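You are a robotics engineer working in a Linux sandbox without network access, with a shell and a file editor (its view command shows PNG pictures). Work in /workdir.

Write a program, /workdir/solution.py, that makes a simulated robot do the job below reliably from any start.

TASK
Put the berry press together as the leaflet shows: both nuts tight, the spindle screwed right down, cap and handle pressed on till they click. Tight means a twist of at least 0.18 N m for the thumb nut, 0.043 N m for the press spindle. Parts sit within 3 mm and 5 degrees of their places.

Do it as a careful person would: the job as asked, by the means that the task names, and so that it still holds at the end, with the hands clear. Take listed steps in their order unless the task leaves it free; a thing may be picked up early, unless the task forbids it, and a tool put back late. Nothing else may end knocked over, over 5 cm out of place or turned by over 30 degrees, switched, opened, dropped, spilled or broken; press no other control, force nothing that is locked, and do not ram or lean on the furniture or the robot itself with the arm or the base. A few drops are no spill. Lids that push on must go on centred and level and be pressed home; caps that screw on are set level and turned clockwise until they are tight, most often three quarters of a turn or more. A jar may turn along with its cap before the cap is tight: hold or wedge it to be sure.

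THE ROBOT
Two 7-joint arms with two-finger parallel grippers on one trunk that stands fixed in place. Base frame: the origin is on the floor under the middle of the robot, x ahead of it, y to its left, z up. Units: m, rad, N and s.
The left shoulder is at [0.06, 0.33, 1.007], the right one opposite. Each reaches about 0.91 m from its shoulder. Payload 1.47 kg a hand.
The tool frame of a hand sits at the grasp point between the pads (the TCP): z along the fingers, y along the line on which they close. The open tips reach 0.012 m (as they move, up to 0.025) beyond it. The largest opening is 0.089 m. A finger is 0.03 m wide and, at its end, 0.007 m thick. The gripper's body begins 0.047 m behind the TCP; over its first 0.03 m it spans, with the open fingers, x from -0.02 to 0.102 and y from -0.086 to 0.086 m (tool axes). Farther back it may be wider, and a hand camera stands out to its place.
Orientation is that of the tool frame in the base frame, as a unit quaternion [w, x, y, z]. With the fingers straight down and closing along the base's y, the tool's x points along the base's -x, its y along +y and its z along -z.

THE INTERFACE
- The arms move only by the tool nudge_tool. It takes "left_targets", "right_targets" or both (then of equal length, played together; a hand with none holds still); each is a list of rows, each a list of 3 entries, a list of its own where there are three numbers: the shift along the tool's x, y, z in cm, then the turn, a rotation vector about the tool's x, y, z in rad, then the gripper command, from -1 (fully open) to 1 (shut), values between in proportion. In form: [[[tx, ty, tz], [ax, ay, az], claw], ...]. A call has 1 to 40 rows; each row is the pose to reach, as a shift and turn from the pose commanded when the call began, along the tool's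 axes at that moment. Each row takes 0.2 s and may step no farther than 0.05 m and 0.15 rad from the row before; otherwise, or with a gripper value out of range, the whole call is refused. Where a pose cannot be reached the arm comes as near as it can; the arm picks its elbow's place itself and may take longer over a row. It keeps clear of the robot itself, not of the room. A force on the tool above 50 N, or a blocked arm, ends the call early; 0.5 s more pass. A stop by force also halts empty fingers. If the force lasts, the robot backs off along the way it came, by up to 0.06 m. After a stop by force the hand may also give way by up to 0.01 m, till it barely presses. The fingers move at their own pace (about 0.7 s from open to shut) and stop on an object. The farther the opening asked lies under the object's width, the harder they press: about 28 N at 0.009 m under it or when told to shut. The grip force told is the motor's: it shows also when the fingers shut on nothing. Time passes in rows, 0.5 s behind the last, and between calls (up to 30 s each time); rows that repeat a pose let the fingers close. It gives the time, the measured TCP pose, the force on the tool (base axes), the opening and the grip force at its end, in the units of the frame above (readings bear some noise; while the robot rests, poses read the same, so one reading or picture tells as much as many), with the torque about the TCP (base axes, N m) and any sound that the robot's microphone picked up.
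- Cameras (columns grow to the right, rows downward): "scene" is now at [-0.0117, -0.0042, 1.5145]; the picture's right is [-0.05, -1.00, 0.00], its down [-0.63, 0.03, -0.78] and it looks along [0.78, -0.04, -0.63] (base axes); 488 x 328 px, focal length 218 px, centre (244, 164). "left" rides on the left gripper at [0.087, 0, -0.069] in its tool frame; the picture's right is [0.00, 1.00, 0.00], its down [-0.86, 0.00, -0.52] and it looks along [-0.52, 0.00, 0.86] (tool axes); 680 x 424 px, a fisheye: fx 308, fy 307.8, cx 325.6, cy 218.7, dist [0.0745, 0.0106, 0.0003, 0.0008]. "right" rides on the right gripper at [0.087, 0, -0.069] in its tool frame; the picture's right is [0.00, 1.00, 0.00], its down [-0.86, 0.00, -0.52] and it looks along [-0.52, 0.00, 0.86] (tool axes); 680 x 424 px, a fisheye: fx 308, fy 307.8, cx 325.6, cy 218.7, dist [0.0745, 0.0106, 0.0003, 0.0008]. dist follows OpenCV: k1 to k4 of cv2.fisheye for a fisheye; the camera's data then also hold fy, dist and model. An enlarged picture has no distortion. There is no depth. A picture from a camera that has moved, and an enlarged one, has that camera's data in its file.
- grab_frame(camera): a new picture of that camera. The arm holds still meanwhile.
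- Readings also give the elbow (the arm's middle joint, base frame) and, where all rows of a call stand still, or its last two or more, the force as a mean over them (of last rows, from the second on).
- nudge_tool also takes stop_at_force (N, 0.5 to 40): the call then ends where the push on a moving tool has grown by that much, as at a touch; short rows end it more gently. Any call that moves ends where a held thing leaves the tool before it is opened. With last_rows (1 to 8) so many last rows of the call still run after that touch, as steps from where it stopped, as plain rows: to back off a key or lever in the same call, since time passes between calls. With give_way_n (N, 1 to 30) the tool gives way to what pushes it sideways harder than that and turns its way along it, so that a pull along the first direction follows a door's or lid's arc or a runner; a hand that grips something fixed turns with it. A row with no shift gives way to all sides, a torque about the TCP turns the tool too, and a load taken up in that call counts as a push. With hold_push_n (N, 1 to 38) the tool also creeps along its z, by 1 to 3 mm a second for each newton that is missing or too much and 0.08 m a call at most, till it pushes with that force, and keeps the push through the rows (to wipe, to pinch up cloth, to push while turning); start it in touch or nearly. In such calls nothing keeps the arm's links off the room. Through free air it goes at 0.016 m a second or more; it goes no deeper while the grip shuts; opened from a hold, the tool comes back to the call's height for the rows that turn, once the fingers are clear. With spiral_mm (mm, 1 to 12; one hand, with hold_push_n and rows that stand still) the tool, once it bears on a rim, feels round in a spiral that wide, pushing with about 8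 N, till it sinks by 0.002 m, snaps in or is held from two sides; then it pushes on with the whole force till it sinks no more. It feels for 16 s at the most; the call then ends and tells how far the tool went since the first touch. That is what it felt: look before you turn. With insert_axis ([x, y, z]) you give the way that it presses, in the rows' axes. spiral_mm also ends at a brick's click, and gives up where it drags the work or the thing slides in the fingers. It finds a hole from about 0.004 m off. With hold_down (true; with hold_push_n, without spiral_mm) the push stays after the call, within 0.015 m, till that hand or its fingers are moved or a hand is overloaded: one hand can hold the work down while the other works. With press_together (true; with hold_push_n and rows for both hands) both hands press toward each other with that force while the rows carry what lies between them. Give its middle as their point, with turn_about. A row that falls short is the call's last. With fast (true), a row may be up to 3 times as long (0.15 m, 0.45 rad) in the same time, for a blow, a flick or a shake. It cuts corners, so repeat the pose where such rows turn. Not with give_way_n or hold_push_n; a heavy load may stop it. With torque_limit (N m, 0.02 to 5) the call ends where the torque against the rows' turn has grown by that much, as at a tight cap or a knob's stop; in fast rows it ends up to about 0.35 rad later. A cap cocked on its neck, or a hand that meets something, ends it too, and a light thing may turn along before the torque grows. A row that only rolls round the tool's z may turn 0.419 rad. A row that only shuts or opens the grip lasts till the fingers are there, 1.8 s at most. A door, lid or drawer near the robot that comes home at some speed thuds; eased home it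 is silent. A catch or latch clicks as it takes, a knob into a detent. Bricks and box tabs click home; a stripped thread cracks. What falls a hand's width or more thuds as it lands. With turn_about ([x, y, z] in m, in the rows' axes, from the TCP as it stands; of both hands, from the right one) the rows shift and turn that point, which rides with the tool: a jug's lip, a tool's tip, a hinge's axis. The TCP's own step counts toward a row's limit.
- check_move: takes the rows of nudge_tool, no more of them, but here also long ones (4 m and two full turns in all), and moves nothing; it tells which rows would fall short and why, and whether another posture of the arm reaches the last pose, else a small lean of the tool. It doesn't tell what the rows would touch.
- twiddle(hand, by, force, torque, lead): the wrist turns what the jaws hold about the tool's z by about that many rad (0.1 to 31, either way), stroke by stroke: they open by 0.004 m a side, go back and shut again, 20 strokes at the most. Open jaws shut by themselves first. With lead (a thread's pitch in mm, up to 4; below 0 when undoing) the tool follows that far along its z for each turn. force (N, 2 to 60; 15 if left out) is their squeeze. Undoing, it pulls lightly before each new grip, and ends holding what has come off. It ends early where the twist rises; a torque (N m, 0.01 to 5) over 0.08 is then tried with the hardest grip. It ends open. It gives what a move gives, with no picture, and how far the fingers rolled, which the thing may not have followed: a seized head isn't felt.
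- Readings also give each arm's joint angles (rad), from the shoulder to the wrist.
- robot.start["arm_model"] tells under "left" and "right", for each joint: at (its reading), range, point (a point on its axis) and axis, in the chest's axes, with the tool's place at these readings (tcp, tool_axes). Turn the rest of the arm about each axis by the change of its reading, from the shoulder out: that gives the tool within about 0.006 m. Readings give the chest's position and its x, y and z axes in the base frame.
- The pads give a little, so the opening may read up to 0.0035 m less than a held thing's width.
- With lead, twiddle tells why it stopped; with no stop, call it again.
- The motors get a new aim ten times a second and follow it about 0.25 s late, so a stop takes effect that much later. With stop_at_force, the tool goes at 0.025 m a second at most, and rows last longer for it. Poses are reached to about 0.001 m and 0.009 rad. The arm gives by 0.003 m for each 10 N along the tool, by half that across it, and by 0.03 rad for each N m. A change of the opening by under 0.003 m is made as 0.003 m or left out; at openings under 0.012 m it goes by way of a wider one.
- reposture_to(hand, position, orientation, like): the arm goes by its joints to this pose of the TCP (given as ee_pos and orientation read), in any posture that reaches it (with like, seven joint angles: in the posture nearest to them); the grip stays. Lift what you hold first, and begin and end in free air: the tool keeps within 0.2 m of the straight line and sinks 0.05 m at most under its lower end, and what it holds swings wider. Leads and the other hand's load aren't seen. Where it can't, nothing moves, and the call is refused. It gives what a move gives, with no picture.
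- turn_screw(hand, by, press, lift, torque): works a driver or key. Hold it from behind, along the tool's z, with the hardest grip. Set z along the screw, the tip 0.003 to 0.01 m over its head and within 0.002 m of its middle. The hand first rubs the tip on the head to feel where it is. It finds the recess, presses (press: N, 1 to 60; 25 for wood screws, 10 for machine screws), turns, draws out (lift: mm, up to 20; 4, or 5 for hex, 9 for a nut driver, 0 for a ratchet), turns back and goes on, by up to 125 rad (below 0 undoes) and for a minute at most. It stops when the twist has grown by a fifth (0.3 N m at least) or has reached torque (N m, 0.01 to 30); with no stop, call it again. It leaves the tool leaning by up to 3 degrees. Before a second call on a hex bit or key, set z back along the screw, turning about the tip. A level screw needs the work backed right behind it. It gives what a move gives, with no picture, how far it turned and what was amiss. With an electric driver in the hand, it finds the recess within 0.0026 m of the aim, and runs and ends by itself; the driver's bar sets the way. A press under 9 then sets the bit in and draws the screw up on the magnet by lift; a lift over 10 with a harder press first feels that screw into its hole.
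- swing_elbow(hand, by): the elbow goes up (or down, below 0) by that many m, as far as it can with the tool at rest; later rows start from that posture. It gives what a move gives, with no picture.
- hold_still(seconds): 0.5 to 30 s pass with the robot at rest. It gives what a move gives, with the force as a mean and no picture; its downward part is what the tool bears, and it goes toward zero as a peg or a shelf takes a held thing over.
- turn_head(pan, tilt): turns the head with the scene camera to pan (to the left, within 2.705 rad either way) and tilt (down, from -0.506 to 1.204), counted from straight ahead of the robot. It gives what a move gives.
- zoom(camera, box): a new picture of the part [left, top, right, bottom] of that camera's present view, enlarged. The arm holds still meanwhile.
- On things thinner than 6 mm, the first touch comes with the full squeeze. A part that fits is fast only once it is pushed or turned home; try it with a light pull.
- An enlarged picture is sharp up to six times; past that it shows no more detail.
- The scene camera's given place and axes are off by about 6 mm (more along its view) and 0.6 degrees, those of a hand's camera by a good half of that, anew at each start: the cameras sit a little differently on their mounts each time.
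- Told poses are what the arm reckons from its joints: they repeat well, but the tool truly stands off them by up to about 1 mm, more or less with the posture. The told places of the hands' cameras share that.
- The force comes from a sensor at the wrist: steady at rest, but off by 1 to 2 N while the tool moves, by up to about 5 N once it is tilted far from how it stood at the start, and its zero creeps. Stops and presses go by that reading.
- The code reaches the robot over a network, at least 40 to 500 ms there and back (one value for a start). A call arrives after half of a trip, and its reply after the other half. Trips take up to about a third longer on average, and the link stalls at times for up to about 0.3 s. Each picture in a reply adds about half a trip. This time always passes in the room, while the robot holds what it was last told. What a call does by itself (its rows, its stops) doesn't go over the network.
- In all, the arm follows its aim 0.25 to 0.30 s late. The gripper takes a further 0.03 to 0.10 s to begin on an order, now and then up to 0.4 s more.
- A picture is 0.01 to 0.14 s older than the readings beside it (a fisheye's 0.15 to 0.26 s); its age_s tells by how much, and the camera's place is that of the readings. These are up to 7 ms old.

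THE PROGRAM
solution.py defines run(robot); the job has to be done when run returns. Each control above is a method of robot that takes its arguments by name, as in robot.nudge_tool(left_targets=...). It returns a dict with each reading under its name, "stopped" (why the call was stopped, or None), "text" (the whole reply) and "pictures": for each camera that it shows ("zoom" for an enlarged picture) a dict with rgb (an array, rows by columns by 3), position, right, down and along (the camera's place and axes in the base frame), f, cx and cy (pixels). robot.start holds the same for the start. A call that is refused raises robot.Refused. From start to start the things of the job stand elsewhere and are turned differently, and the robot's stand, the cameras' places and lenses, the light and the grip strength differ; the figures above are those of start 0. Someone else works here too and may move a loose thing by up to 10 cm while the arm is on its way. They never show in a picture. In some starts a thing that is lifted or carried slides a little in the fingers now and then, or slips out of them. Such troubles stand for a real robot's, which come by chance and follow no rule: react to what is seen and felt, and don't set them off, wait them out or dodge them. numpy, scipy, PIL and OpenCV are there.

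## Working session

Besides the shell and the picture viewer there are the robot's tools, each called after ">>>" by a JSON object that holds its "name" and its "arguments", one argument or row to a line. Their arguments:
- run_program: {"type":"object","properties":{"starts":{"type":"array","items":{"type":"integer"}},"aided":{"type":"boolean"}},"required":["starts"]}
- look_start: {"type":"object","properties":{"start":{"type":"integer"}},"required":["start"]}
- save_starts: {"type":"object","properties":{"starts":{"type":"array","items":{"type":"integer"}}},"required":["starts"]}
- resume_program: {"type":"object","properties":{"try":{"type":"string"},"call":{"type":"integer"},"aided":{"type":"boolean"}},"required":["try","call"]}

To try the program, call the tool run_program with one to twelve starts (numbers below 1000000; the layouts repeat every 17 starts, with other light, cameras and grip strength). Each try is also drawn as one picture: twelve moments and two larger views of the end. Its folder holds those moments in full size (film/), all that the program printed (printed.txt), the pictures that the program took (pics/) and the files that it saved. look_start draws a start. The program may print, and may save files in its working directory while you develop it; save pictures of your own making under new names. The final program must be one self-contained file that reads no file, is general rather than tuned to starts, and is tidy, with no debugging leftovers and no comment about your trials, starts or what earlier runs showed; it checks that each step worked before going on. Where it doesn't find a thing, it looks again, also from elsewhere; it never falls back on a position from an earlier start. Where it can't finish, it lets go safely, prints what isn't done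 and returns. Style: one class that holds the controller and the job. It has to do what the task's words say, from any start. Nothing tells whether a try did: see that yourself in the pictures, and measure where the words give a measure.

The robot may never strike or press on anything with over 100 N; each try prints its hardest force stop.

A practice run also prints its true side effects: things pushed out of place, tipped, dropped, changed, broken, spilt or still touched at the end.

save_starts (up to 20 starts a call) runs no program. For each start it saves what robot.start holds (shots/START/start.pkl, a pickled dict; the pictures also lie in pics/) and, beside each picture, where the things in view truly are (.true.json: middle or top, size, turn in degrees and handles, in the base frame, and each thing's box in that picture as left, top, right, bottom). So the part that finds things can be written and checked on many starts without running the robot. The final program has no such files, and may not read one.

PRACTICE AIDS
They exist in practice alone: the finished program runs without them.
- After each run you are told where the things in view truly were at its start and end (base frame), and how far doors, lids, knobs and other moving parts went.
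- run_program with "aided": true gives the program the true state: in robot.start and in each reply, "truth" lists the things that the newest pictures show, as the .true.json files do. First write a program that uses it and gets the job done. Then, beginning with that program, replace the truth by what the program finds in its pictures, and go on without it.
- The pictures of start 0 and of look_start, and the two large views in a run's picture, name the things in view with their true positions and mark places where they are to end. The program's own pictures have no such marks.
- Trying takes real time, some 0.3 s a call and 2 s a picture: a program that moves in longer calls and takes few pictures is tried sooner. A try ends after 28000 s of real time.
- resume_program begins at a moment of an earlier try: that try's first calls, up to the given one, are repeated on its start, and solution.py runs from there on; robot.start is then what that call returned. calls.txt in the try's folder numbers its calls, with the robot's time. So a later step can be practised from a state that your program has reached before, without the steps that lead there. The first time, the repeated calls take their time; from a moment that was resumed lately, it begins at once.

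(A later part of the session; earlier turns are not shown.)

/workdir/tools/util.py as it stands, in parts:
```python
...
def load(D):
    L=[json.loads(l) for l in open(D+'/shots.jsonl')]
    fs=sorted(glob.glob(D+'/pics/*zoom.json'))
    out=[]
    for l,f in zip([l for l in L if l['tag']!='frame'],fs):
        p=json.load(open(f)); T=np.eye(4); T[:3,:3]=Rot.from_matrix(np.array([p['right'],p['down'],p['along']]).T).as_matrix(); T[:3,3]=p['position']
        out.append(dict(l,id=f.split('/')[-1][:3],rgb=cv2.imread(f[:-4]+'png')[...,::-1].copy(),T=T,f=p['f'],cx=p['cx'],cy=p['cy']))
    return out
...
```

View /workdir/v/a.png

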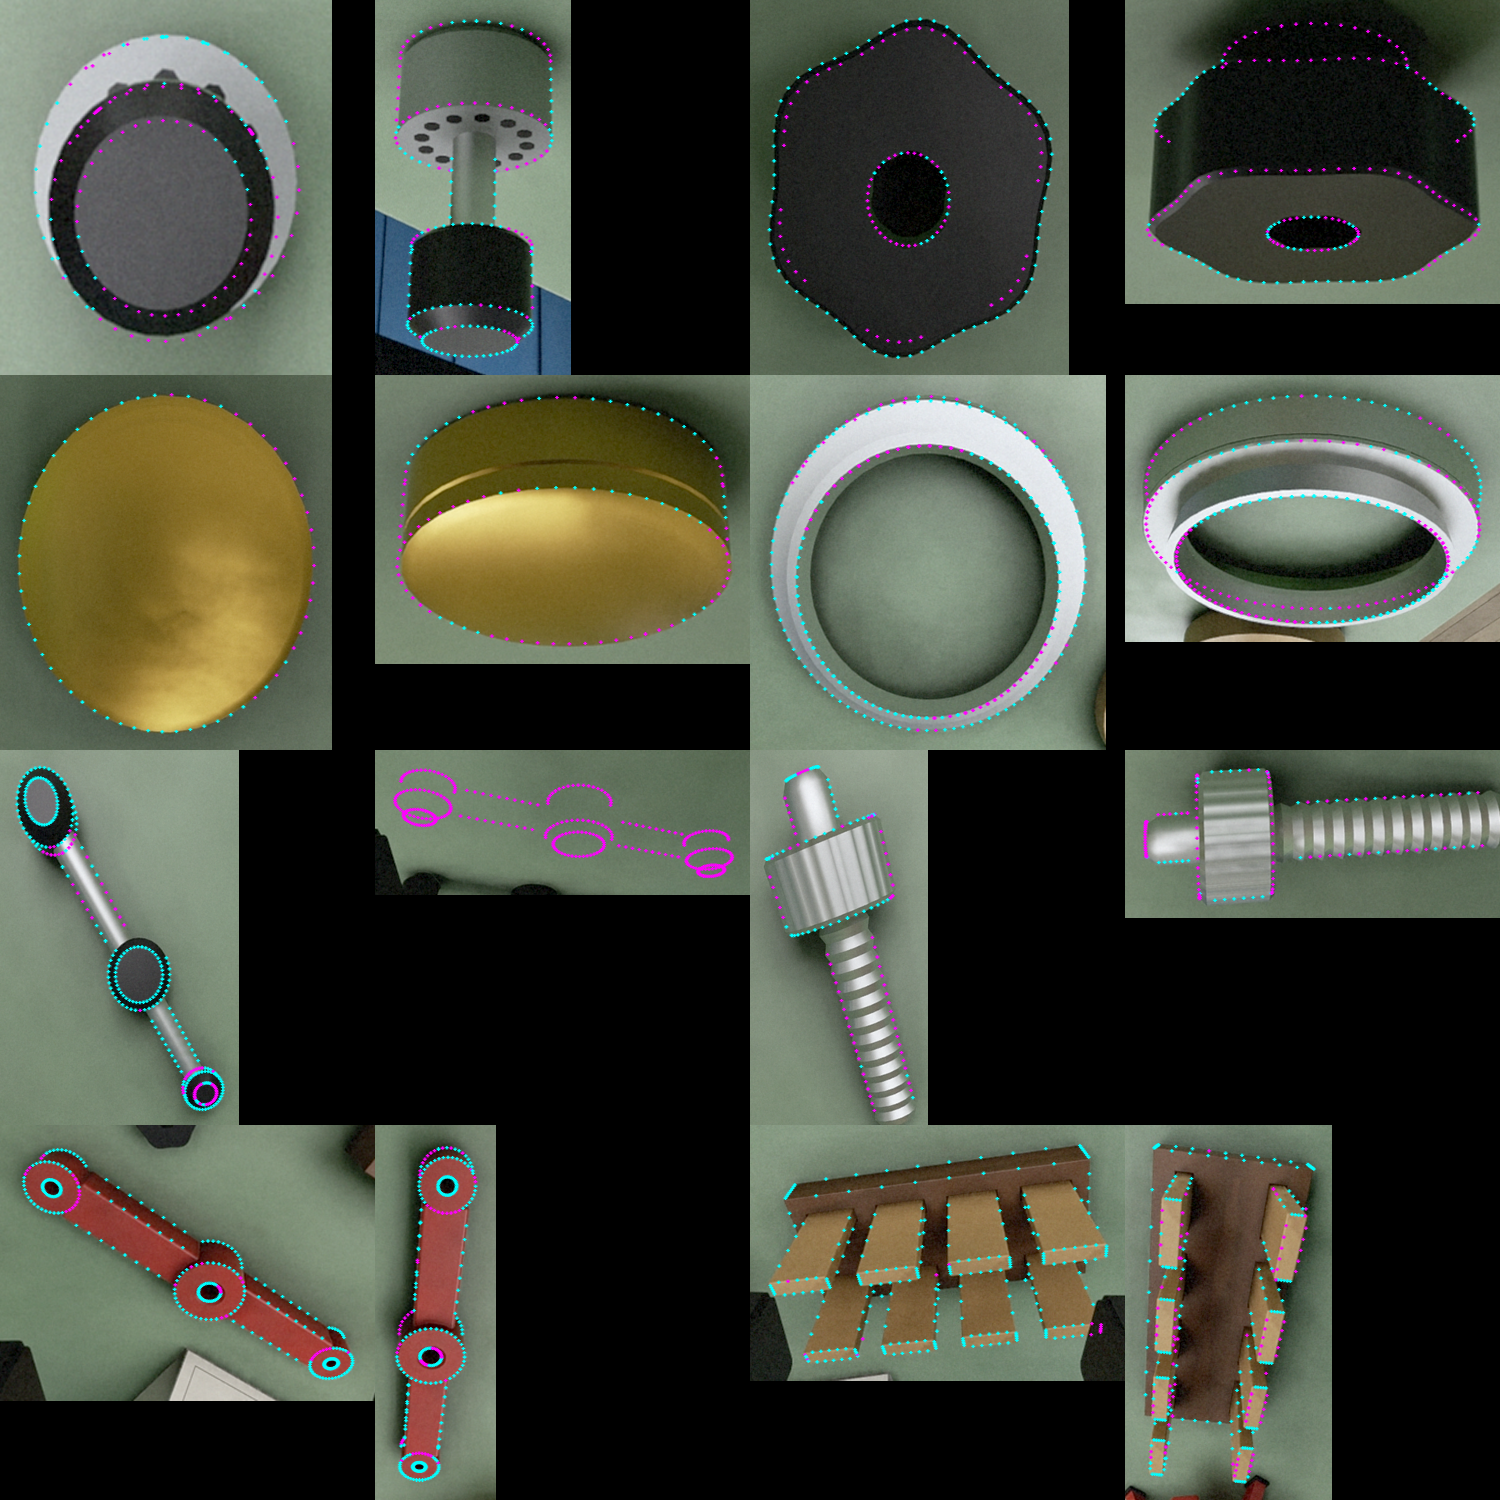

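```bash
cd /workdir; ls; ls dev tools runs; cat dev/p1_geom.py
```

```text
dev
pics
runs
shots
solution.py
start0
tools
v
dev:
base0.py
e1.py
e2.py
e3.py
e4.py
e5.py
p1_geom.py

runs:
002_start1
003_start1
004_start1
005_start2
006_start16
007_start16
008_start16

tools:
cal16.py
cal2.py
dims.py
kin0.py
mont.py
panm.py
util.py
import itertools

import cv2
import numpy as np
from scipy import ndimage
from scipy.spatial.transform import Rotation

MM = 0.001
UP = np.array([0.0, 0.0, 1.0])
EYE = np.eye(4)


# ---------------------------------------------------------------- poses

def pose(shift=(0, 0, 0), turn=(0, 0, 0)):
    """A 4 x 4 pose from a shift and a rotation vector."""
    T = np.eye(4)
    T[:3, :3] = cv2.Rodrigues(np.array(turn, float))[0]
    T[:3, 3] = shift
    return T


def flat(x=0.0, y=0.0, z=0.0, yaw=0.0):
    return pose((x, y, z), (0, 0, yaw))


def inv(T):
    out = np.eye(4)
    out[:3, :3] = T[:3, :3].T
    out[:3, 3] = -T[:3, :3].T @ T[:3, 3]
    return out


def apply(T, points):
    return np.asarray(points, float) @ T[:3, :3].T + T[:3, 3]


def moved(T, shift=(0, 0, 0), turn=(0, 0, 0)):
    """T shifted, and turned about its own origin, along the outer axes."""
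    out = pose(turn=turn) @ T
    out[:3, 3] = T[:3, 3] + shift
    return out


def turn_of(T):
    return Rotation.from_matrix(T[:3, :3]).as_rotvec()


def yaw_of(T):
    return float(np.arctan2(T[1, 0] - T[0, 1], T[0, 0] + T[1, 1]))


def norm(v):
    return float(np.linalg.norm(v))


def unit(v):
    v = np.asarray(v, float)
    return v / np.maximum(np.linalg.norm(v, axis=-1, keepdims=True), 1e-12)


def heading(angle):
    return np.array([np.cos(angle), np.sin(angle), 0.0])


def wrap(angle, period=2 * np.pi):
    return (angle + period / 2) % period - period / 2


def swing(a, b):
    """The least rotation vector that takes direction a to direction b."""
    axis = np.cross(a, b)
    return unit(axis) * np.arctan2(norm(axis), np.dot(a, b))


# ---------------------------------------------------------------- shapes
# A model is a list of solids (for hiding and clearance) and of edge samples (for fitting).
# Their sizes are given in mm. An edge sample is a point, its tangent, and the direction
# toward the darker side where that is known.

def at(x=0.0, y=0.0, z=0.0, degrees=0.0):
    return flat(x * MM, y * MM, z * MM, np.radians(degrees))


def tube(radius, z0, z1, bore=0.0, place=EYE):
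    return dict(T=place @ at(z=(z0 + z1) / 2), radius=radius * MM, bore=bore * MM,
                half=np.array([radius, radius, (z1 - z0) / 2]) * MM)


def slab(half_x, half_y, z0, z1, place=EYE):
    return dict(T=place @ at(z=(z0 + z1) / 2), half=np.array([half_x, half_y, (z1 - z0) / 2]) * MM)


def samples(points, tangents, dark, place):
    R = place[:3, :3].T
    return np.hstack([apply(place, points * MM), unit(tangents) @ R, dark @ R])


def ring(radius, z, place=EYE, dark=0, count=40, arc=(0, 360)):
    """A circle; dark is 1 where it is darker outside and -1 where it is darker inside."""
    a = np.radians(arc[0] + (arc[1] - arc[0]) * (np.arange(count) + 0.5) / count)
    out = np.c_[np.cos(a), np.sin(a), 0 * a]
    return samples(out * radius + UP * z, np.cross(UP, out), out * dark, place)


def line(a, b, place=EYE, dark=(0, 0, 0), count=8):
    a, b = np.array(a, float), np.array(b, float)
    share = (np.arange(count)[:, None] + 1.0) / (count + 1)
    return samples(a + share * (b - a), np.tile(b - a, (count, 1)), np.tile(dark, (count, 1)), place)


def limb(radius, z0, z1, place=EYE, dark=0, count=6):
    """The two sides of a cylinder, which shift with the viewpoint: axis point, axis, radius, dark."""
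    axis = line((0, 0, z0), (0, 0, z1), place, count=count)[:, :6]
    return np.vstack([np.c_[axis, np.full(count, side * radius * MM), np.full(count, dark)] for side in (1, -1)])


def box_edges(half_x, half_y, z0, z1, place=EYE, count=8):
    corners = [(half_x, half_y), (-half_x, half_y), (-half_x, -half_y), (half_x, -half_y)]
    edges = []
    for a, b in zip(corners, corners[1:] + corners[:1]):
        edges += [line((*a, z0), (*b, z0), place, count=count), line((*a, z1), (*b, z1), place, count=count),
                  line((*a, z0), (*a, z1), place, count=count)]
    return edges


def model(solids, edges, limbs=()):
    return dict(solids=list(solids), edges=np.vstack([np.zeros((0, 9)), *edges]),
                limbs=np.vstack([np.zeros((0, 8)), *limbs]))


def placed(solids, T):
    return [dict(solid, T=T @ solid["T"]) for solid in solids]


def span_in_circle(start, way, radius):
    a = np.maximum((way[:, :2] ** 2).sum(1), 1e-14)
    b = (start[:, :2] * way[:, :2]).sum(1)
    square = b * b - a * ((start[:, :2] ** 2).sum(1) - radius ** 2)
    root = np.sqrt(np.maximum(square, 0))
    return np.where(square > 0, (-b - root) / a, np.inf), np.where(square > 0, (-b + root) / a, -np.inf)


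def hidden(points, eye, solids, shrink=0.25 * MM):
    """Which points the solids hide from the eye."""
    out = np.zeros(len(points), bool)
    for solid in solids:
        back = inv(solid["T"])
        start = apply(back, points)
        way = apply(back, eye) - start
        way[np.abs(way) < 1e-9] = 1e-9
        half = solid["half"] - shrink
        low, high = (-half - start) / way, (half - start) / way
        enter = np.maximum(np.minimum(low, high).max(1), 0)
        leave = np.minimum(np.maximum(low, high).min(1), 1)
        through = enter < leave
        if "radius" in solid and through.any():
            a, b = span_in_circle(start, way, solid["radius"] - shrink)
            enter, leave = np.maximum(enter, a), np.minimum(leave, b)
            through = enter < leave
            if solid["bore"]:
                a, b = span_in_circle(start, way, solid["bore"] + shrink)
                through &= (a > enter) | (b < leave)
        out |= through
    return out


def distance(points, solids):
    """How far each point is from the nearest solid."""
    out = np.full(len(points), np.inf)
    for solid in solids:
        p = apply(inv(solid["T"]), points)
        d = np.abs(p) - solid["half"]
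        if "radius" in solid:
            r = np.hypot(p[:, 0], p[:, 1])
            d = np.c_[np.maximum(r - solid["radius"], solid["bore"] - r if solid["bore"] else -1.0), d[:, 2]]
        out = np.minimum(out, np.linalg.norm(np.maximum(d, 0), axis=1) + np.minimum(d.max(1), 0))
    return out


# ---------------------------------------------------------------- fitting models to pictures
# A view is a picture without distortion: rgb, its blurred copy, f, centre and the camera's pose T.

def project(view, points):
    """Pixels of points that are given in the camera's frame."""
    return points[..., :2] / np.maximum(points[..., 2:], 1e-3) * view["f"] + view["centre"]


def all_edges(shape, eye):
    """The edge samples of a model, with the cylinders' sides as the eye (in the model's frame) sees them."""
    centre, axis, radius, dark = np.split(shape["limbs"], [3, 6, 7], axis=1)
    toward = eye - centre
    toward -= axis * (toward * axis).sum(1, keepdims=True)
    sine = np.clip(np.abs(radius) / np.maximum(np.linalg.norm(toward, axis=1, keepdims=True), 1e-6), 0, 1)
    out = unit(toward) * sine + np.cross(axis, unit(toward)) * np.sign(radius) * np.sqrt(1 - sine ** 2)
    return np.vstack([shape["edges"], np.hstack([centre + out * np.abs(radius), axis, out * dark])])


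def outline(shape, seen_as, view, covers=(), border=4):
    """The visible edge samples of a model at the pose seen_as; covers are solids in the camera's frame."""
    eye = inv(seen_as)[:3, 3]
    edges = all_edges(shape, eye)
    points = apply(seen_as, edges[:, :3])
    pixels = project(view, points)
    along = project(view, points + 1e-4 * edges[:, 3:6] @ seen_as[:3, :3].T) - pixels
    normals = unit(along)[:, ::-1] * [1, -1]
    darker = ((project(view, points + 1e-4 * edges[:, 6:] @ seen_as[:3, :3].T) - pixels) * normals).sum(1)
    keep = (points[:, 2] > 0.02) & (pixels > border).all(1) & (pixels < np.array(view["rgb"].shape[1::-1]) - border).all(1)
    keep[keep] = ~hidden(edges[keep, :3], eye, shape["solids"]) & ~hidden(points[keep], np.zeros(3), covers, -0.6 * MM)
    normals[darker < 0] *= -1
    return dict(index=np.flatnonzero(keep), points=edges[keep, :3], pixels=pixels[keep], normals=normals[keep],
                signed=np.abs(darker[keep]) > 1e-6, scale=view["f"] / points[keep, 2])


def edge_strength(slope, signed):
    """0 to 1 from the colour's slope toward the normal; a signed edge has to get darker that way."""
    size = np.linalg.norm(slope, axis=-1) * np.where(signed, slope.sum(-1) < 0, 1)
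    return size ** 2 / (size ** 2 + 30.0), size


def find_edges(view, seen, window):
    """For each sample, the offset along its normal to the best edge within window pixels, and its strength."""
    steps = np.arange(-np.ceil(window) - 2, np.ceil(window) + 2.1, 0.5, dtype=np.float32)
    where = (seen["pixels"][:, None] + steps[None, :, None] * seen["normals"][:, None]).astype(np.float32)
    colours = cv2.remap(view["soft"], where[..., 0], where[..., 1], cv2.INTER_LINEAR, borderMode=cv2.BORDER_REPLICATE)
    strength, size = edge_strength((colours[:, 4:] - colours[:, :-4]) / 2, seen["signed"][:, None])
    steps = steps[3:-3]
    left, middle, right = size[:, :-2], size[:, 1:-1], size[:, 2:]
    score = np.sqrt(middle) * strength[:, 1:-1] * (middle >= left) * (middle > right) * np.exp(-(steps / window) ** 2)
    rows, best = np.arange(len(score)), score.argmax(1)
    left, middle, right = left[rows, best], middle[rows, best], right[rows, best]
    fine = 0.25 * (right - left) / np.maximum(2 * middle - left - right, 1e-6)
    return steps[best] + np.clip(fine, -0.25, 0.25), strength[rows, best + 1] * (score[rows, best] > 0)


def align(shape, views, seen_as, spread, reach=1.5 * MM, covers=None):
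    """Fits the numbers x of seen_as(x, view), each about 0 +- its spread, so that the model lies on the edges.

    Gives x and the share of the visible outline that then lies on an edge."""
    spread = np.asarray(spread, float)
    x, support = np.zeros(len(spread)), 0.0
    for share in (1, 1, 0.6, 0.4, 0.25, 0.15, 0.1, 0.1):
        normal, pull, hits, count = np.diag(spread ** -2), -x * spread ** -2, 0.0, 0
        for view in views:
            T = seen_as(x, view)
            seen = outline(shape, T, view, covers(view) if covers else ())
            if len(seen["index"]) < 4:
                continue
            scale = np.median(seen["scale"])
            tight = max(1.5, 0.3 * MM * scale)
            window = max(tight, min(reach * share * scale, 30))
            offset, strength = find_edges(view, seen, window)
            slopes = np.array([((project(view, apply(seen_as(x + step, view), seen["points"])) - seen["pixels"])
                                * seen["normals"]).sum(1) for step in np.eye(len(x)) * 1e-5]).T / 1e-5
            weight = strength / (1 + (offset / (0.5 * window)) ** 2) / window ** 2
            normal += slopes.T @ (slopes * weight[:, None])
            pull += slopes.T @ (offset * weight)
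            hits += (strength * (np.abs(offset) < tight)).sum()
            count += len(offset)
        x = x + np.linalg.solve(normal, pull)
        support = hits / max(count, 20)
    return x, support
```

```bash
cd /workdir; cat dev/base0.py; cat tools/util.py; cat tools/cal2.py; cat tools/dims.py; cat tools/mont.py
```

```text
import numpy as np, json, time
from scipy.spatial.transform import Rotation as Rot
np.set_printoptions(precision=4,suppress=True,linewidth=200)
SH={'left':np.array([0.06,0.33,1.007]),'right':np.array([0.06,-0.33,1.007])}
def rz(a): return Rot.from_rotvec([0,0,a]).as_matrix()
DOWN=np.diag([1.,-1.,-1.])
def tool_R(yaw,tilt=(0,0)):
    # tilt: horizontal vector, direction in which the fingers lean, length = angle
    return Rot.from_rotvec([tilt[1],-tilt[0],0]).as_matrix()@rz(yaw)@DOWN
def wrap(a): return (a+np.pi)%(2*np.pi)-np.pi
def split(R):
    z=R[:,2]; ang=np.arccos(np.clip(-z[2],-1,1)); n=np.hypot(z[0],z[1])
    tilt=z[:2]/n*ang if n>1e-9 else np.zeros(2)
    Q=Rot.from_rotvec([tilt[1],-tilt[0],0]).as_matrix().T@R
    return np.arctan2(Q[1,0],Q[0,0]),tilt
class B:
    def __init__(s,robot):
        s.r=robot; s.st=dict(robot.start); s.claw={h:(-1. if s.st[h+'_opening']>0.085 else 1.) for h in SH}; s.n=0
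    def call(s,name,**k):
        t=time.time(); r=getattr(s.r,name)(**k); s.st.update(r); s.n+=1; s.dt=time.time()-t; return r
    def pose(s,h):
        q=s.st[h+'_orientation']; return np.array(s.st[h+'_ee_pos'],float),Rot.from_quat([q[1],q[2],q[3],q[0]]).as_matrix()
    def yaw(s,h):
        p,R=s.pose(h); y,t=split(R); q7=s.st[h+'_joint angles'][6]; d=p-SH[h]
        est=np.arctan2(d[1],d[0])+(q7 if h=='left' else -q7)
        return est+wrap(y-est),t
    def go(s,h,pos=None,yaw=None,tilt=None,claw=None,step=0.045,astep=0.14,hold=1,**kw):
        p0,R0=s.pose(h); y0,t0=s.yaw(h)
        pos=p0 if pos is None else np.array(pos,float); yaw=y0 if yaw is None else yaw; tilt=t0 if tilt is None else np.array(tilt,float)
        if claw is not None: s.claw[h]=claw
        n=int(max(1,np.ceil(np.linalg.norm(pos-p0)/step),np.ceil((abs(yaw-y0)+np.linalg.norm(tilt-t0))/astep)))
        P=[(p0+(pos-p0)*i/n,tool_R(y0+(yaw-y0)*i/n,t0+(tilt-t0)*i/n)) for i in range(1,n+1)]
        P+=[P[-1]]*hold
        while P:
            part,P=P[:40],P[40:]
            rows=[[list(map(float,R0.T@(p-p0)*100)),list(map(float,Rot.from_matrix(R0.T@R).as_rotvec())),float(s.claw[h])] for p,R in part]
            r=s.call('nudge_tool',**{h+'_targets':rows},**kw)
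            p0,R0=part[-1]
            if r['stopped']: print('stopped',r['stopped']); break
        p,R=s.pose(h)
        print(s.n,h,'go',pos,round(yaw,3),tilt,'err',(p-pos)*1000,Rot.from_matrix(R@tool_R(yaw,tilt).T).as_rotvec(),'q',np.array(s.st[h+'_joint angles']),'F',s.st[h+'_ft_force'],'op',s.st[h+'_opening'],'t',s.st['t'],'dt %.1f'%s.dt,list(r.get('pictures',{})))
        return r
    def fish(s,h,X):
        p,R=s.pose(h); c=p+R@np.array([0.087,0,-0.069]); a=np.array([-0.5165,0,0.8563]); 
        C=R@np.array([[0,1,0],[-a[2],0,a[0]],a]).T
        v=C.T@(np.array(X)-c); r=np.hypot(v[0],v[1]); th=np.arctan2(r,v[2]); thd=th*(1+0.0745*th**2+0.0106*th**4+0.0003*th**6+0.0008*th**8)
        return np.array([325.6,218.7])+308*thd*v[:2]/max(r,1e-9),np.linalg.norm(v)
    def shot(s,h,X,rad,tag=''):
        uv,d=s.fish(h,X); hh=max(308*np.arctan(rad/d),424/12); hw=hh*680/424
        box=[max(0,uv[0]-hw),max(0,uv[1]-hh),min(680,uv[0]+hw),min(424,uv[1]+hh)]
        r=s.call('zoom',camera=h,box=[int(round(b)) for b in box])
        p=r['pictures']['zoom']
        print(s.n,'SHOT',tag,h,np.array(box).round(),r['text'],p['f'],p['cx'],p['cy'],p['rgb'].shape,'dt %.1f'%s.dt)
        s.log(h,tag)
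        return p
    def log(s,h,tag):
        open('shots.jsonl','a').write(json.dumps(dict(n=s.n,hand=h,tag=tag,pos=list(s.st[h+'_ee_pos']),quat=list(s.st[h+'_orientation']),opening=s.st[h+'_opening'],q=list(s.st[h+'_joint angles'])))+'\n')
    def view(s,h,X,yaw,d,ang=0.54,tilt=(0,0)):
        # put the camera so that X lies at distance d, ang from the tool's z
        R=tool_R(yaw,tilt); c=np.array(X)-R@np.array([-np.sin(ang),0,np.cos(ang)])*d
        return s.go(h,c-R@np.array([0.087,0,-0.069]),yaw,tilt)
import json,glob,numpy as np,cv2
from scipy.spatial.transform import Rotation as Rot
np.set_printoptions(precision=4,suppress=True,linewidth=200)
def load(D):
    L=[json.loads(l) for l in open(D+'/shots.jsonl')]
    fs=sorted(glob.glob(D+'/pics/*zoom.json'))
    out=[]
    for l,f in zip([l for l in L if l['tag']!='frame'],fs):
        p=json.load(open(f)); T=np.eye(4); T[:3,:3]=Rot.from_matrix(np.array([p['right'],p['down'],p['along']]).T).as_matrix(); T[:3,3]=p['position']
        out.append(dict(l,id=f.split('/')[-1][:3],rgb=cv2.imread(f[:-4]+'png')[...,::-1].copy(),T=T,f=p['f'],cx=p['cx'],cy=p['cy']))
    return out
def proj(v,X):
    c=(np.asarray(X)-v['T'][:3,3])@v['T'][:3,:3]
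    return c[...,:2]/c[...,2:]*v['f']+[v['cx'],v['cy']]
def ray(v,uv):
    d=v['T'][:3,:3]@np.array([(uv[0]-v['cx'])/v['f'],(uv[1]-v['cy'])/v['f'],1]); return v['T'][:3,3],d/np.linalg.norm(d)
def tri(pairs):
    A=np.zeros((3,3));b=np.zeros(3)
    for v,uv in pairs:
        o,d=ray(v,uv); M=np.eye(3)-np.outer(d,d); A+=M; b+=M@o
    X=np.linalg.solve(A,b); return X,[np.round(proj(v,X)-uv,1) for v,uv in pairs]
def rect(v,O,ex,ey,half,n=700,grid=0.01,gain=1.0):
    s=np.linspace(-half,half,n); X=np.array(O)+s[None,:,None]*np.array(ex)-s[:,None,None]*np.array(ey)
    uv=proj(v,X).astype(np.float32); im=cv2.remap(v['rgb'],uv[...,0],uv[...,1],cv2.INTER_CUBIC)
    im=(255*(im/255.)**(1/gain)).astype(np.uint8); ov=im.copy()
    for g in np.arange(-int(half/grid),int(half/grid)+1):
        k=int(round((g*grid+half)/(2*half)*(n-1))); cv2.line(ov,(k,0),(k,n),(255,255,255),1); cv2.line(ov,(0,k),(n,k),(255,255,255),1)
        cv2.putText(im,'%d'%round(g*grid*1000),(k+1,10),0,0.35,(255,255,0)); cv2.putText(im,'%d'%round(-g*grid*1000),(0,k-1),0,0.35,(255,255,0))
    return cv2.addWeighted(im,0.8,ov,0.2,0)
def save(name,ims,cols):
    h=max(i.shape[0] for i in ims);w=max(i.shape[1] for i in ims);M=np.zeros((h*((len(ims)+cols-1)//cols),w*cols,3),np.uint8)
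    for k,i in enumerate(ims): M[k//cols*h:k//cols*h+i.shape[0],k%cols*w:k%cols*w+i.shape[1]]=i
    cv2.imwrite(name,M[...,::-1])
import sys; sys.path.insert(0,'tools')
from dims import *
import pickle
a=np.array([-0.5172,0,0.8559]); a/=np.linalg.norm(a); M0=np.eye(4); M0[:3,:3]=np.array([[0,1,0],[-a[2],0,a[0]],a]).T; M0[:3,3]=[0.0866,0,-0.0692]
def pan():
    z=72.5;E=[];Lm=[]
    for k in range(8):
        A=at(degrees=45*k)
        for s in(1,-1): E.append(line((5,s,z),(39,s,z),A,dark=(0,-s,0)))
        A=at(degrees=22.5+45*k)
        E+=[line((64.3,-24,z-.3),(64.3,24,z-.3),A,dark=(1,0,0)),line((49.1,-16,z),(49.1,16,z),A,dark=(1,0,0))]
    E+=[ring(88.9,68.5,arc=(-78,258),count=90),ring(84.8,68.5,arc=(-78,258),dark=-1,count=90)]
    S=[tube(88.9,50,68.5,84.8),tube(84,48,54),tube(64,54,70)]
    A=at(0,-100)
    E+=[ring(15.9,58.4,A,arc=(150,390)),ring(12.8,58.4,A,dark=-1)]
    for s in (1,-1):
        A=at(s*100.7)
        S+=[tube(8,70,189.4,0,A),tube(4,189,221.4,0,A),slab(13,12,48,68,A)]
        E+=[ring(8,189.4,A,dark=1,count=24),ring(3,221.4,A,count=16)]
        Lm+=[limb(3.9,192,220,A,count=10),limb(8,80,185,A,count=10)]
    return model(S,E,Lm)
V=[mk(v) for v in load('runs/005_start2')]
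for v in V: v['tool']=v['T']@inv(M0); v['tool'][:3,3]=v['pos']
import os
if not os.path.exists('/tmp/mounts2.pkl'):
    mounts={}
    for h in('left','right'):
        Q=[v for v in V if v['hand']==h and v['tag']=='pan']; M=M0; T=flat(.6515,.0393,.74,np.radians(-86.2))
        for reach in(0.006,0.003,0.0015):
            f=lambda x,v:inv(v['tool']@moved(M,x[:3],x[3:6]))@moved(T,(x[6],x[7],0),(0,0,x[8]))
            x,sup=align(pan(),Q,f,[.004]*3+[.007]*3+[.01,.01,.03],reach=reach); M=moved(M,x[:3],x[3:6]); T=moved(T,(x[6],x[7],0),(0,0,x[8]))
            print(h,(M[:3,3]-M0[:3,3])*1000,np.degrees(turn_of(M@inv(M0))),T[:3,3],sup)
        mounts[h]=M
    pickle.dump(mounts,open('/tmp/mounts2.pkl','wb'))
mounts=pickle.load(open('/tmp/mounts2.pkl','rb'))
for v in V: v['T']=v['tool']@mounts[v['hand']]
D={v['id']:v for v in V}
def side(v,X,half,n=500,grid=0.005,gain=1.8):
    d=np.array(X)-v['T'][:3,3]; e=unit(np.cross(d,UP)); return rect(v,X,e,UP,half,n=n,grid=grid,gain=gain)
import sys; sys.path.insert(0,'tools'); sys.path.insert(0,'dev')
from util import *
from p1_geom import *
def mk(v):
    v['soft']=cv2.GaussianBlur(v['rgb'].astype(np.float32),(0,0),0.8); v['centre']=np.array([v['cx'],v['cy']])-0.5; return v
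def draw(v,shape,Tco,half=None,gain=1.5,scale=1.0):
    im=(255*(v['rgb']/255.)**(1/gain)).astype(np.uint8); s=outline(shape,Tco,v); off,st=find_edges(v,s,2.0)
    px=s['pixels']; lo=np.maximum(px.min(0)-20,0).astype(int); hi=np.minimum(px.max(0)+20,680).astype(int)
    im=im[lo[1]:hi[1],lo[0]:hi[0]]; k=scale*500/max(im.shape[:2]); im=cv2.resize(im,None,fx=k,fy=k,interpolation=cv2.INTER_CUBIC)
    for p,o,t in zip((px-lo+0.5)*k-0.5,off,st): cv2.circle(im,(int(p[0]*8),int(p[1]*8)),9,(0,255,255) if abs(o)<1.2 and t>0.4 else (255,0,255),-1,cv2.LINE_AA,3)
    return im
def fitdims(build,dims,free,views,seen_as,spread,reach=0.0015,x0=None,verbose=True,dspread=3.0):
    """joint fit of pose numbers and the dims named in free"""
    n=len(spread); x=np.r_[np.zeros(n) if x0 is None else x0,np.zeros(len(free))]; sp=np.r_[spread,np.full(len(free),dspread)]
    def shp(x): return build({**dims,**{k:dims[k]+x[n+i] for i,k in enumerate(free)}})
    for share in (1,1,1,.7,.7,.5,.4,.3,.2,.1,.1,.1):
        N=np.diag(sp**-2.); g=-x*sp**-2.; steps=np.diag(np.r_[np.full(n,1e-5),np.full(len(free),1e-2)]); S=[shp(x+s) if i>=n else None for i,s in enumerate(steps)]; s0=shp(x); rep=[]
        for v in views:
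            T=seen_as(x[:n],v); seen=outline(s0,T,v)
            if len(seen['index'])<4: continue
            sc=np.median(seen['scale']); w=max(1.5,reach*share*sc); off,st=find_edges(v,seen,w); J=[]
            for i,s in enumerate(steps):
                if i<n: P=apply(seen_as((x+s)[:n],v),seen['points'])
                else: P=apply(T,all_edges(S[i],inv(T)[:3,3])[seen['index'],:3])
                J.append(((project(v,P)-seen['pixels'])*seen['normals']).sum(1)/s[i])
            J=np.array(J).T; W=st/(1+(off/(.5*w))**2)/w**2; N+=J.T@(J*W[:,None]); g+=J.T@(off*W)
            rep.append((v['id'],round(float((st*(abs(off)<1.5)).mean()),2),round(float(np.sqrt((W*off**2).sum()/W.sum())),2)))
        x=x+np.linalg.solve(N,g)
    sd=np.sqrt(np.diag(np.linalg.inv(N)))
    d={**dims,**{k:round(float(dims[k]+x[n+i]),2) for i,k in enumerate(free)}}
    if verbose: print(rep); print({k:(d[k],round(float(sd[n+i]),2)) for i,k in enumerate(free)})
    return x[:n],d
import sys
from PIL import Image
# mont.py out cols scale files...
out,cols,scale=sys.argv[1],int(sys.argv[2]),float(sys.argv[3])
ims=[Image.open(f).convert('RGB') for f in sys.argv[4:]]
ims=[i.resize((int(i.width*scale),int(i.height*scale)),Image.LANCZOS) for i in ims]
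w=max(i.width for i in ims);h=max(i.height for i in ims)
rows=(len(ims)+cols-1)//cols
M=Image.new('RGB',(w*cols,h*rows))
for k,i in enumerate(ims): M.paste(i,((k%cols)*w,(k//cols)*h))
M.save(out)
```

View /workdir/start0/pics/000_scene.png

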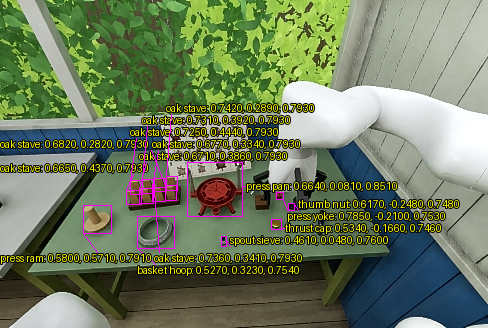

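```bash
cd /workdir; ls v | head -80; ls runs/005_start2/pics | head -100; cat runs/005_start2/shots.jsonl | cut -c1-120; python3 -c "
import json
for t in json.load(open('shots/0/pics/000_scene.true.json')): print(t)
" | head -40
```

```text
a.png
all0.png
all1.png
b.png
c.png
000_left.json
000_left.png
000_right.json
000_right.png
000_scene.json
000_scene.png
003_zoom.json
003_zoom.png
006_zoom.json
006_zoom.png
008_zoom.json
008_zoom.png
011_zoom.json
011_zoom.png
013_zoom.json
013_zoom.png
016_zoom.json
016_zoom.png
019_zoom.json
019_zoom.png
021_zoom.json
021_zoom.png
024_zoom.json
024_zoom.png
026_zoom.json
026_zoom.png
029_zoom.json
029_zoom.png
032_zoom.json
032_zoom.png
034_zoom.json
034_zoom.png
037_zoom.json
037_zoom.png
040_zoom.json
040_zoom.png
042_zoom.json
042_zoom.png
046_zoom.json
046_zoom.png
049_zoom.json
049_zoom.png
051_zoom.json
051_zoom.png
055_zoom.json
055_zoom.png
056_zoom.json
056_zoom.png
059_zoom.json
059_zoom.png
060_zoom.json
060_zoom.png
062_zoom.json
062_zoom.png
063_zoom.json
063_zoom.png
067_zoom.json
067_zoom.png
068_zoom.json
068_zoom.png
070_zoom.json
070_zoom.png
071_zoom.json
071_zoom.png
076_zoom.json
076_zoom.png
079_zoom.json
079_zoom.png
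082_zoom.json
082_zoom.png
084_zoom.json
084_zoom.png
088_zoom.json
088_zoom.png
090_zoom.json
090_zoom.png
093_zoom.json
093_zoom.png
096_zoom.json
096_zoom.png
099_zoom.json
099_zoom.png
101_zoom.json
101_zoom.png
105_zoom.json
105_zoom.png
107_zoom.json
107_zoom.png
109_zoom.json
109_zoom.png
112_zoom.json
112_zoom.png
115_zoom.json
115_zoom.png
116_zoom.json
116_zoom.png
119_zoom.json
119_zoom.png
120_zoom.json
120_zoom.png
{"n": 3, "hand": "right", "tag": "spindle", "pos": [0.5101, -0.1198, 0.8436], "quat": [-0.001, 0.17, 0.985, 0.0], "openi
{"n": 5, "hand": "right", "tag": "spindle", "pos": [0.4335, -0.0514, 0.8217], "quat": [0.003, 0.696, 0.718, 0.003], "ope
{"n": 7, "hand": "right", "tag": "spindle", "pos": [0.4766, -0.0814, 0.822], "quat": [-0.002, 0.989, 0.15, -0.002], "ope
{"n": 9, "hand": "right", "tag": "spindle", "pos": [0.4412, -0.1361, 0.8221], "quat": [0.002, 0.764, -0.645, 0.003], "op
{"n": 11, "hand": "right", "tag": "cap", "pos": [0.4819, -0.1506, 0.8172], "quat": [-0.001, 0.764, -0.645, 0.0], "openin
{"n": 13, "hand": "right", "tag": "cap", "pos": [0.5478, -0.2305, 0.7939], "quat": [-0.001, 0.989, 0.001, -0.15], "openi
{"n": 15, "hand": "right", "tag": "cap", "pos": [0.4723, -0.1813, 0.7959], "quat": [0.125, 0.533, 0.833, -0.081], "openi
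{"n": 17, "hand": "right", "tag": "handle", "pos": [0.5231, -0.4329, 0.8408], "quat": [-0.002, 0.54, 0.842, 0.001], "ope
{"n": 19, "hand": "right", "tag": "handle", "pos": [0.5005, -0.2988, 0.8034], "quat": [0.099, 0.757, 0.636, -0.112], "op
{"n": 21, "hand": "right", "tag": "handle", "pos": [0.5488, -0.3786, 0.8049], "quat": [-0.022, 0.977, -0.15, -0.149], "o
{"n": 23, "hand": "right", "tag": "handle", "pos": [0.4823, -0.4206, 0.8047], "quat": [0.112, -0.653, 0.742, 0.098], "op
{"n": 25, "hand": "right", "tag": "nut", "pos": [0.6091, -0.2611, 0.8177], "quat": [-0.002, -0.661, 0.75, 0.001], "openi
{"n": 27, "hand": "right", "tag": "nut", "pos": [0.6446, -0.3567, 0.7881], "quat": [-0.031, 0.969, -0.148, -0.197], "ope
{"n": 29, "hand": "right", "tag": "nut", "pos": [0.5835, -0.2946, 0.7878], "quat": [0.164, 0.569, 0.798, -0.114], "openi
{"n": 31, "hand": "right", "tag": "block", "pos": [0.6027, -0.0969, 0.9102], "quat": [-0.001, -0.696, 0.718, -0.002], "o
{"n": 33, "hand": "right", "tag": "block", "pos": [0.544, -0.2247, 0.8667], "quat": [0.002, -0.361, 0.933, 0.004], "open
{"n": 36, "hand": "right", "tag": "yoke", "pos": [0.6793, -0.2483, 0.8889], "quat": [-0.005, -0.27, 0.963, -0.003], "ope
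{"n": 38, "hand": "right", "tag": "yoke", "pos": [0.7236, -0.3046, 0.9311], "quat": [0.003, -0.697, 0.717, 0.003], "open
{"n": 40, "hand": "right", "tag": "yoke", "pos": [0.6284, -0.2201, 0.9264], "quat": [0.002, 0.995, 0.001, 0.101], "openi
{"n": 43, "hand": "right", "tag": "pan", "pos": [0.5699, 0.0001, 1.0181], "quat": [0.001, 1.0, -0.002, -0.001], "opening
{"n": 44, "hand": "right", "tag": "pan", "pos": [0.5699, 0.0001, 1.0181], "quat": [0.001, 1.0, -0.002, -0.001], "opening
{"n": 46, "hand": "right", "tag": "pan", "pos": [0.5705, -0.0005, 1.0207], "quat": [-0.001, 0.795, 0.606, -0.002], "open
{"n": 47, "hand": "right", "tag": "pan", "pos": [0.5705, -0.0005, 1.0207], "quat": [-0.001, 0.795, 0.606, -0.002], "open
{"n": 49, "hand": "right", "tag": "pan", "pos": [0.5698, 0.0005, 1.0201], "quat": [0.001, 0.218, 0.976, 0.002], "opening
{"n": 50, "hand": "right", "tag": "pan", "pos": [0.5698, 0.0005, 1.0201], "quat": [0.001, 0.218, 0.976, 0.002], "opening
{"n": 52, "hand": "right", "tag": "pan", "pos": [0.57, -0.0008, 1.0197], "quat": [-0.001, 0.795, -0.607, 0.0], "opening"
{"n": 53, "hand": "right", "tag": "pan", "pos": [0.57, -0.0008, 1.0197], "quat": [-0.001, 0.795, -0.607, 0.0], "opening"
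{"n": 55, "hand": "right", "tag": "pan", "pos": [0.5704, 0.0001, 1.0202], "quat": [-0.001, -0.408, 0.913, 0.0], "opening
{"n": 56, "hand": "right", "tag": "pan", "pos": [0.5704, 0.0001, 1.0202], "quat": [-0.001, -0.408, 0.913, 0.0], "opening
{"n": 60, "hand": "left", "tag": "sieve", "pos": [0.4081, 0.0475, 0.8519], "quat": [0.0, 0.622, 0.783, -0.002], "opening
{"n": 62, "hand": "left", "tag": "sieve", "pos": [0.4294, 0.1699, 0.8037], "quat": [0.085, 0.883, 0.426, -0.179], "openi
{"n": 64, "hand": "left", "tag": "sieve", "pos": [0.4125, 0.0716, 0.804], "quat": [-0.114, 0.81, -0.552, -0.161], "openi
{"n": 66, "hand": "left", "tag": "sieve", "pos": [0.3428, 0.096, 0.8043], "quat": [0.188, -0.261, 0.945, 0.053], "openin
{"n": 69, "hand": "left", "tag": "hoop", "pos": [0.4981, 0.286, 0.8811], "quat": [0.001, -0.267, 0.964, -0.001], "openin
{"n": 71, "hand": "left", "tag": "hoop", "pos": [0.4982, 0.1549, 0.8386], "quat": [-0.087, 0.815, -0.559, -0.124], "open
{"n": 73, "hand": "left", "tag": "hoop", "pos": [0.5469, 0.2895, 0.8585], "quat": [0.008, 0.987, 0.154, -0.05], "opening
{"n": 76, "hand": "left", "tag": "ram", "pos": [0.3699, 0.3835, 0.9394], "quat": [0.001, 0.989, 0.149, 0.0], "opening": 
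{"n": 78, "hand": "left", "tag": "ram", "pos": [0.429, 0.5163, 0.8739], "quat": [0.107, 0.688, 0.71, -0.105], "opening":
{"n": 80, "hand": "left", "tag": "ram", "pos": [0.3247, 0.4412, 0.8738], "quat": [0.146, 0.171, 0.974, -0.025], "opening
{"n": 83, "hand": "left", "tag": "rack", "pos": [0.6055, 0.3597, 0.9444], "quat": [0.001, 0.169, 0.986, 0.0], "opening":
{"n": 85, "hand": "left", "tag": "rack", "pos": [0.6867, 0.3786, 0.967], "quat": [0.001, 0.732, 0.681, -0.002], "opening
{"n": 87, "hand": "left", "tag": "rack", "pos": [0.6195, 0.3322, 0.9595], "quat": [-0.004, 1.0, -0.001, 0.003], "opening
{"n": 89, "hand": "left", "tag": "rack", "pos": [0.6807, 0.2612, 0.9515], "quat": [-0.004, -0.697, 0.717, 0.0], "opening
{"n": 92, "hand": "left", "tag": "pan", "pos": [0.6003, 0.0798, 1.0201], "quat": [-0.001, 1.0, -0.001, 0.0], "opening": 
{"n": 93, "hand": "left", "tag": "pan", "pos": [0.6003, 0.0798, 1.0201], "quat": [-0.001, 1.0, -0.001, 0.0], "opening": 
{"n": 95, "hand": "left", "tag": "pan", "pos": [0.6003, 0.08, 1.0204], "quat": [-0.001, 0.795, 0.607, 0.0], "opening": 0
{"n": 96, "hand": "left", "tag": "pan", "pos": [0.6003, 0.08, 1.0204], "quat": [-0.001, 0.795, 0.607, 0.0], "opening": 0
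{"n": 98, "hand": "left", "tag": "pan", "pos": [0.5999, 0.08, 1.0198], "quat": [0.002, 0.795, -0.607, 0.003], "opening":
{"n": 99, "hand": "left", "tag": "pan", "pos": [0.5999, 0.08, 1.0198], "quat": [0.002, 0.795, -0.607, 0.003], "opening":
{"n": 101, "hand": "left", "tag": "pan", "pos": [0.6002, 0.0805, 1.0198], "quat": [0.002, -0.221, 0.975, 0.002], "openin
{"n": 102, "hand": "left", "tag": "pan", "pos": [0.6002, 0.0805, 1.0198], "quat": [0.002, -0.221, 0.975, 0.002], "openin
time_s
things
```

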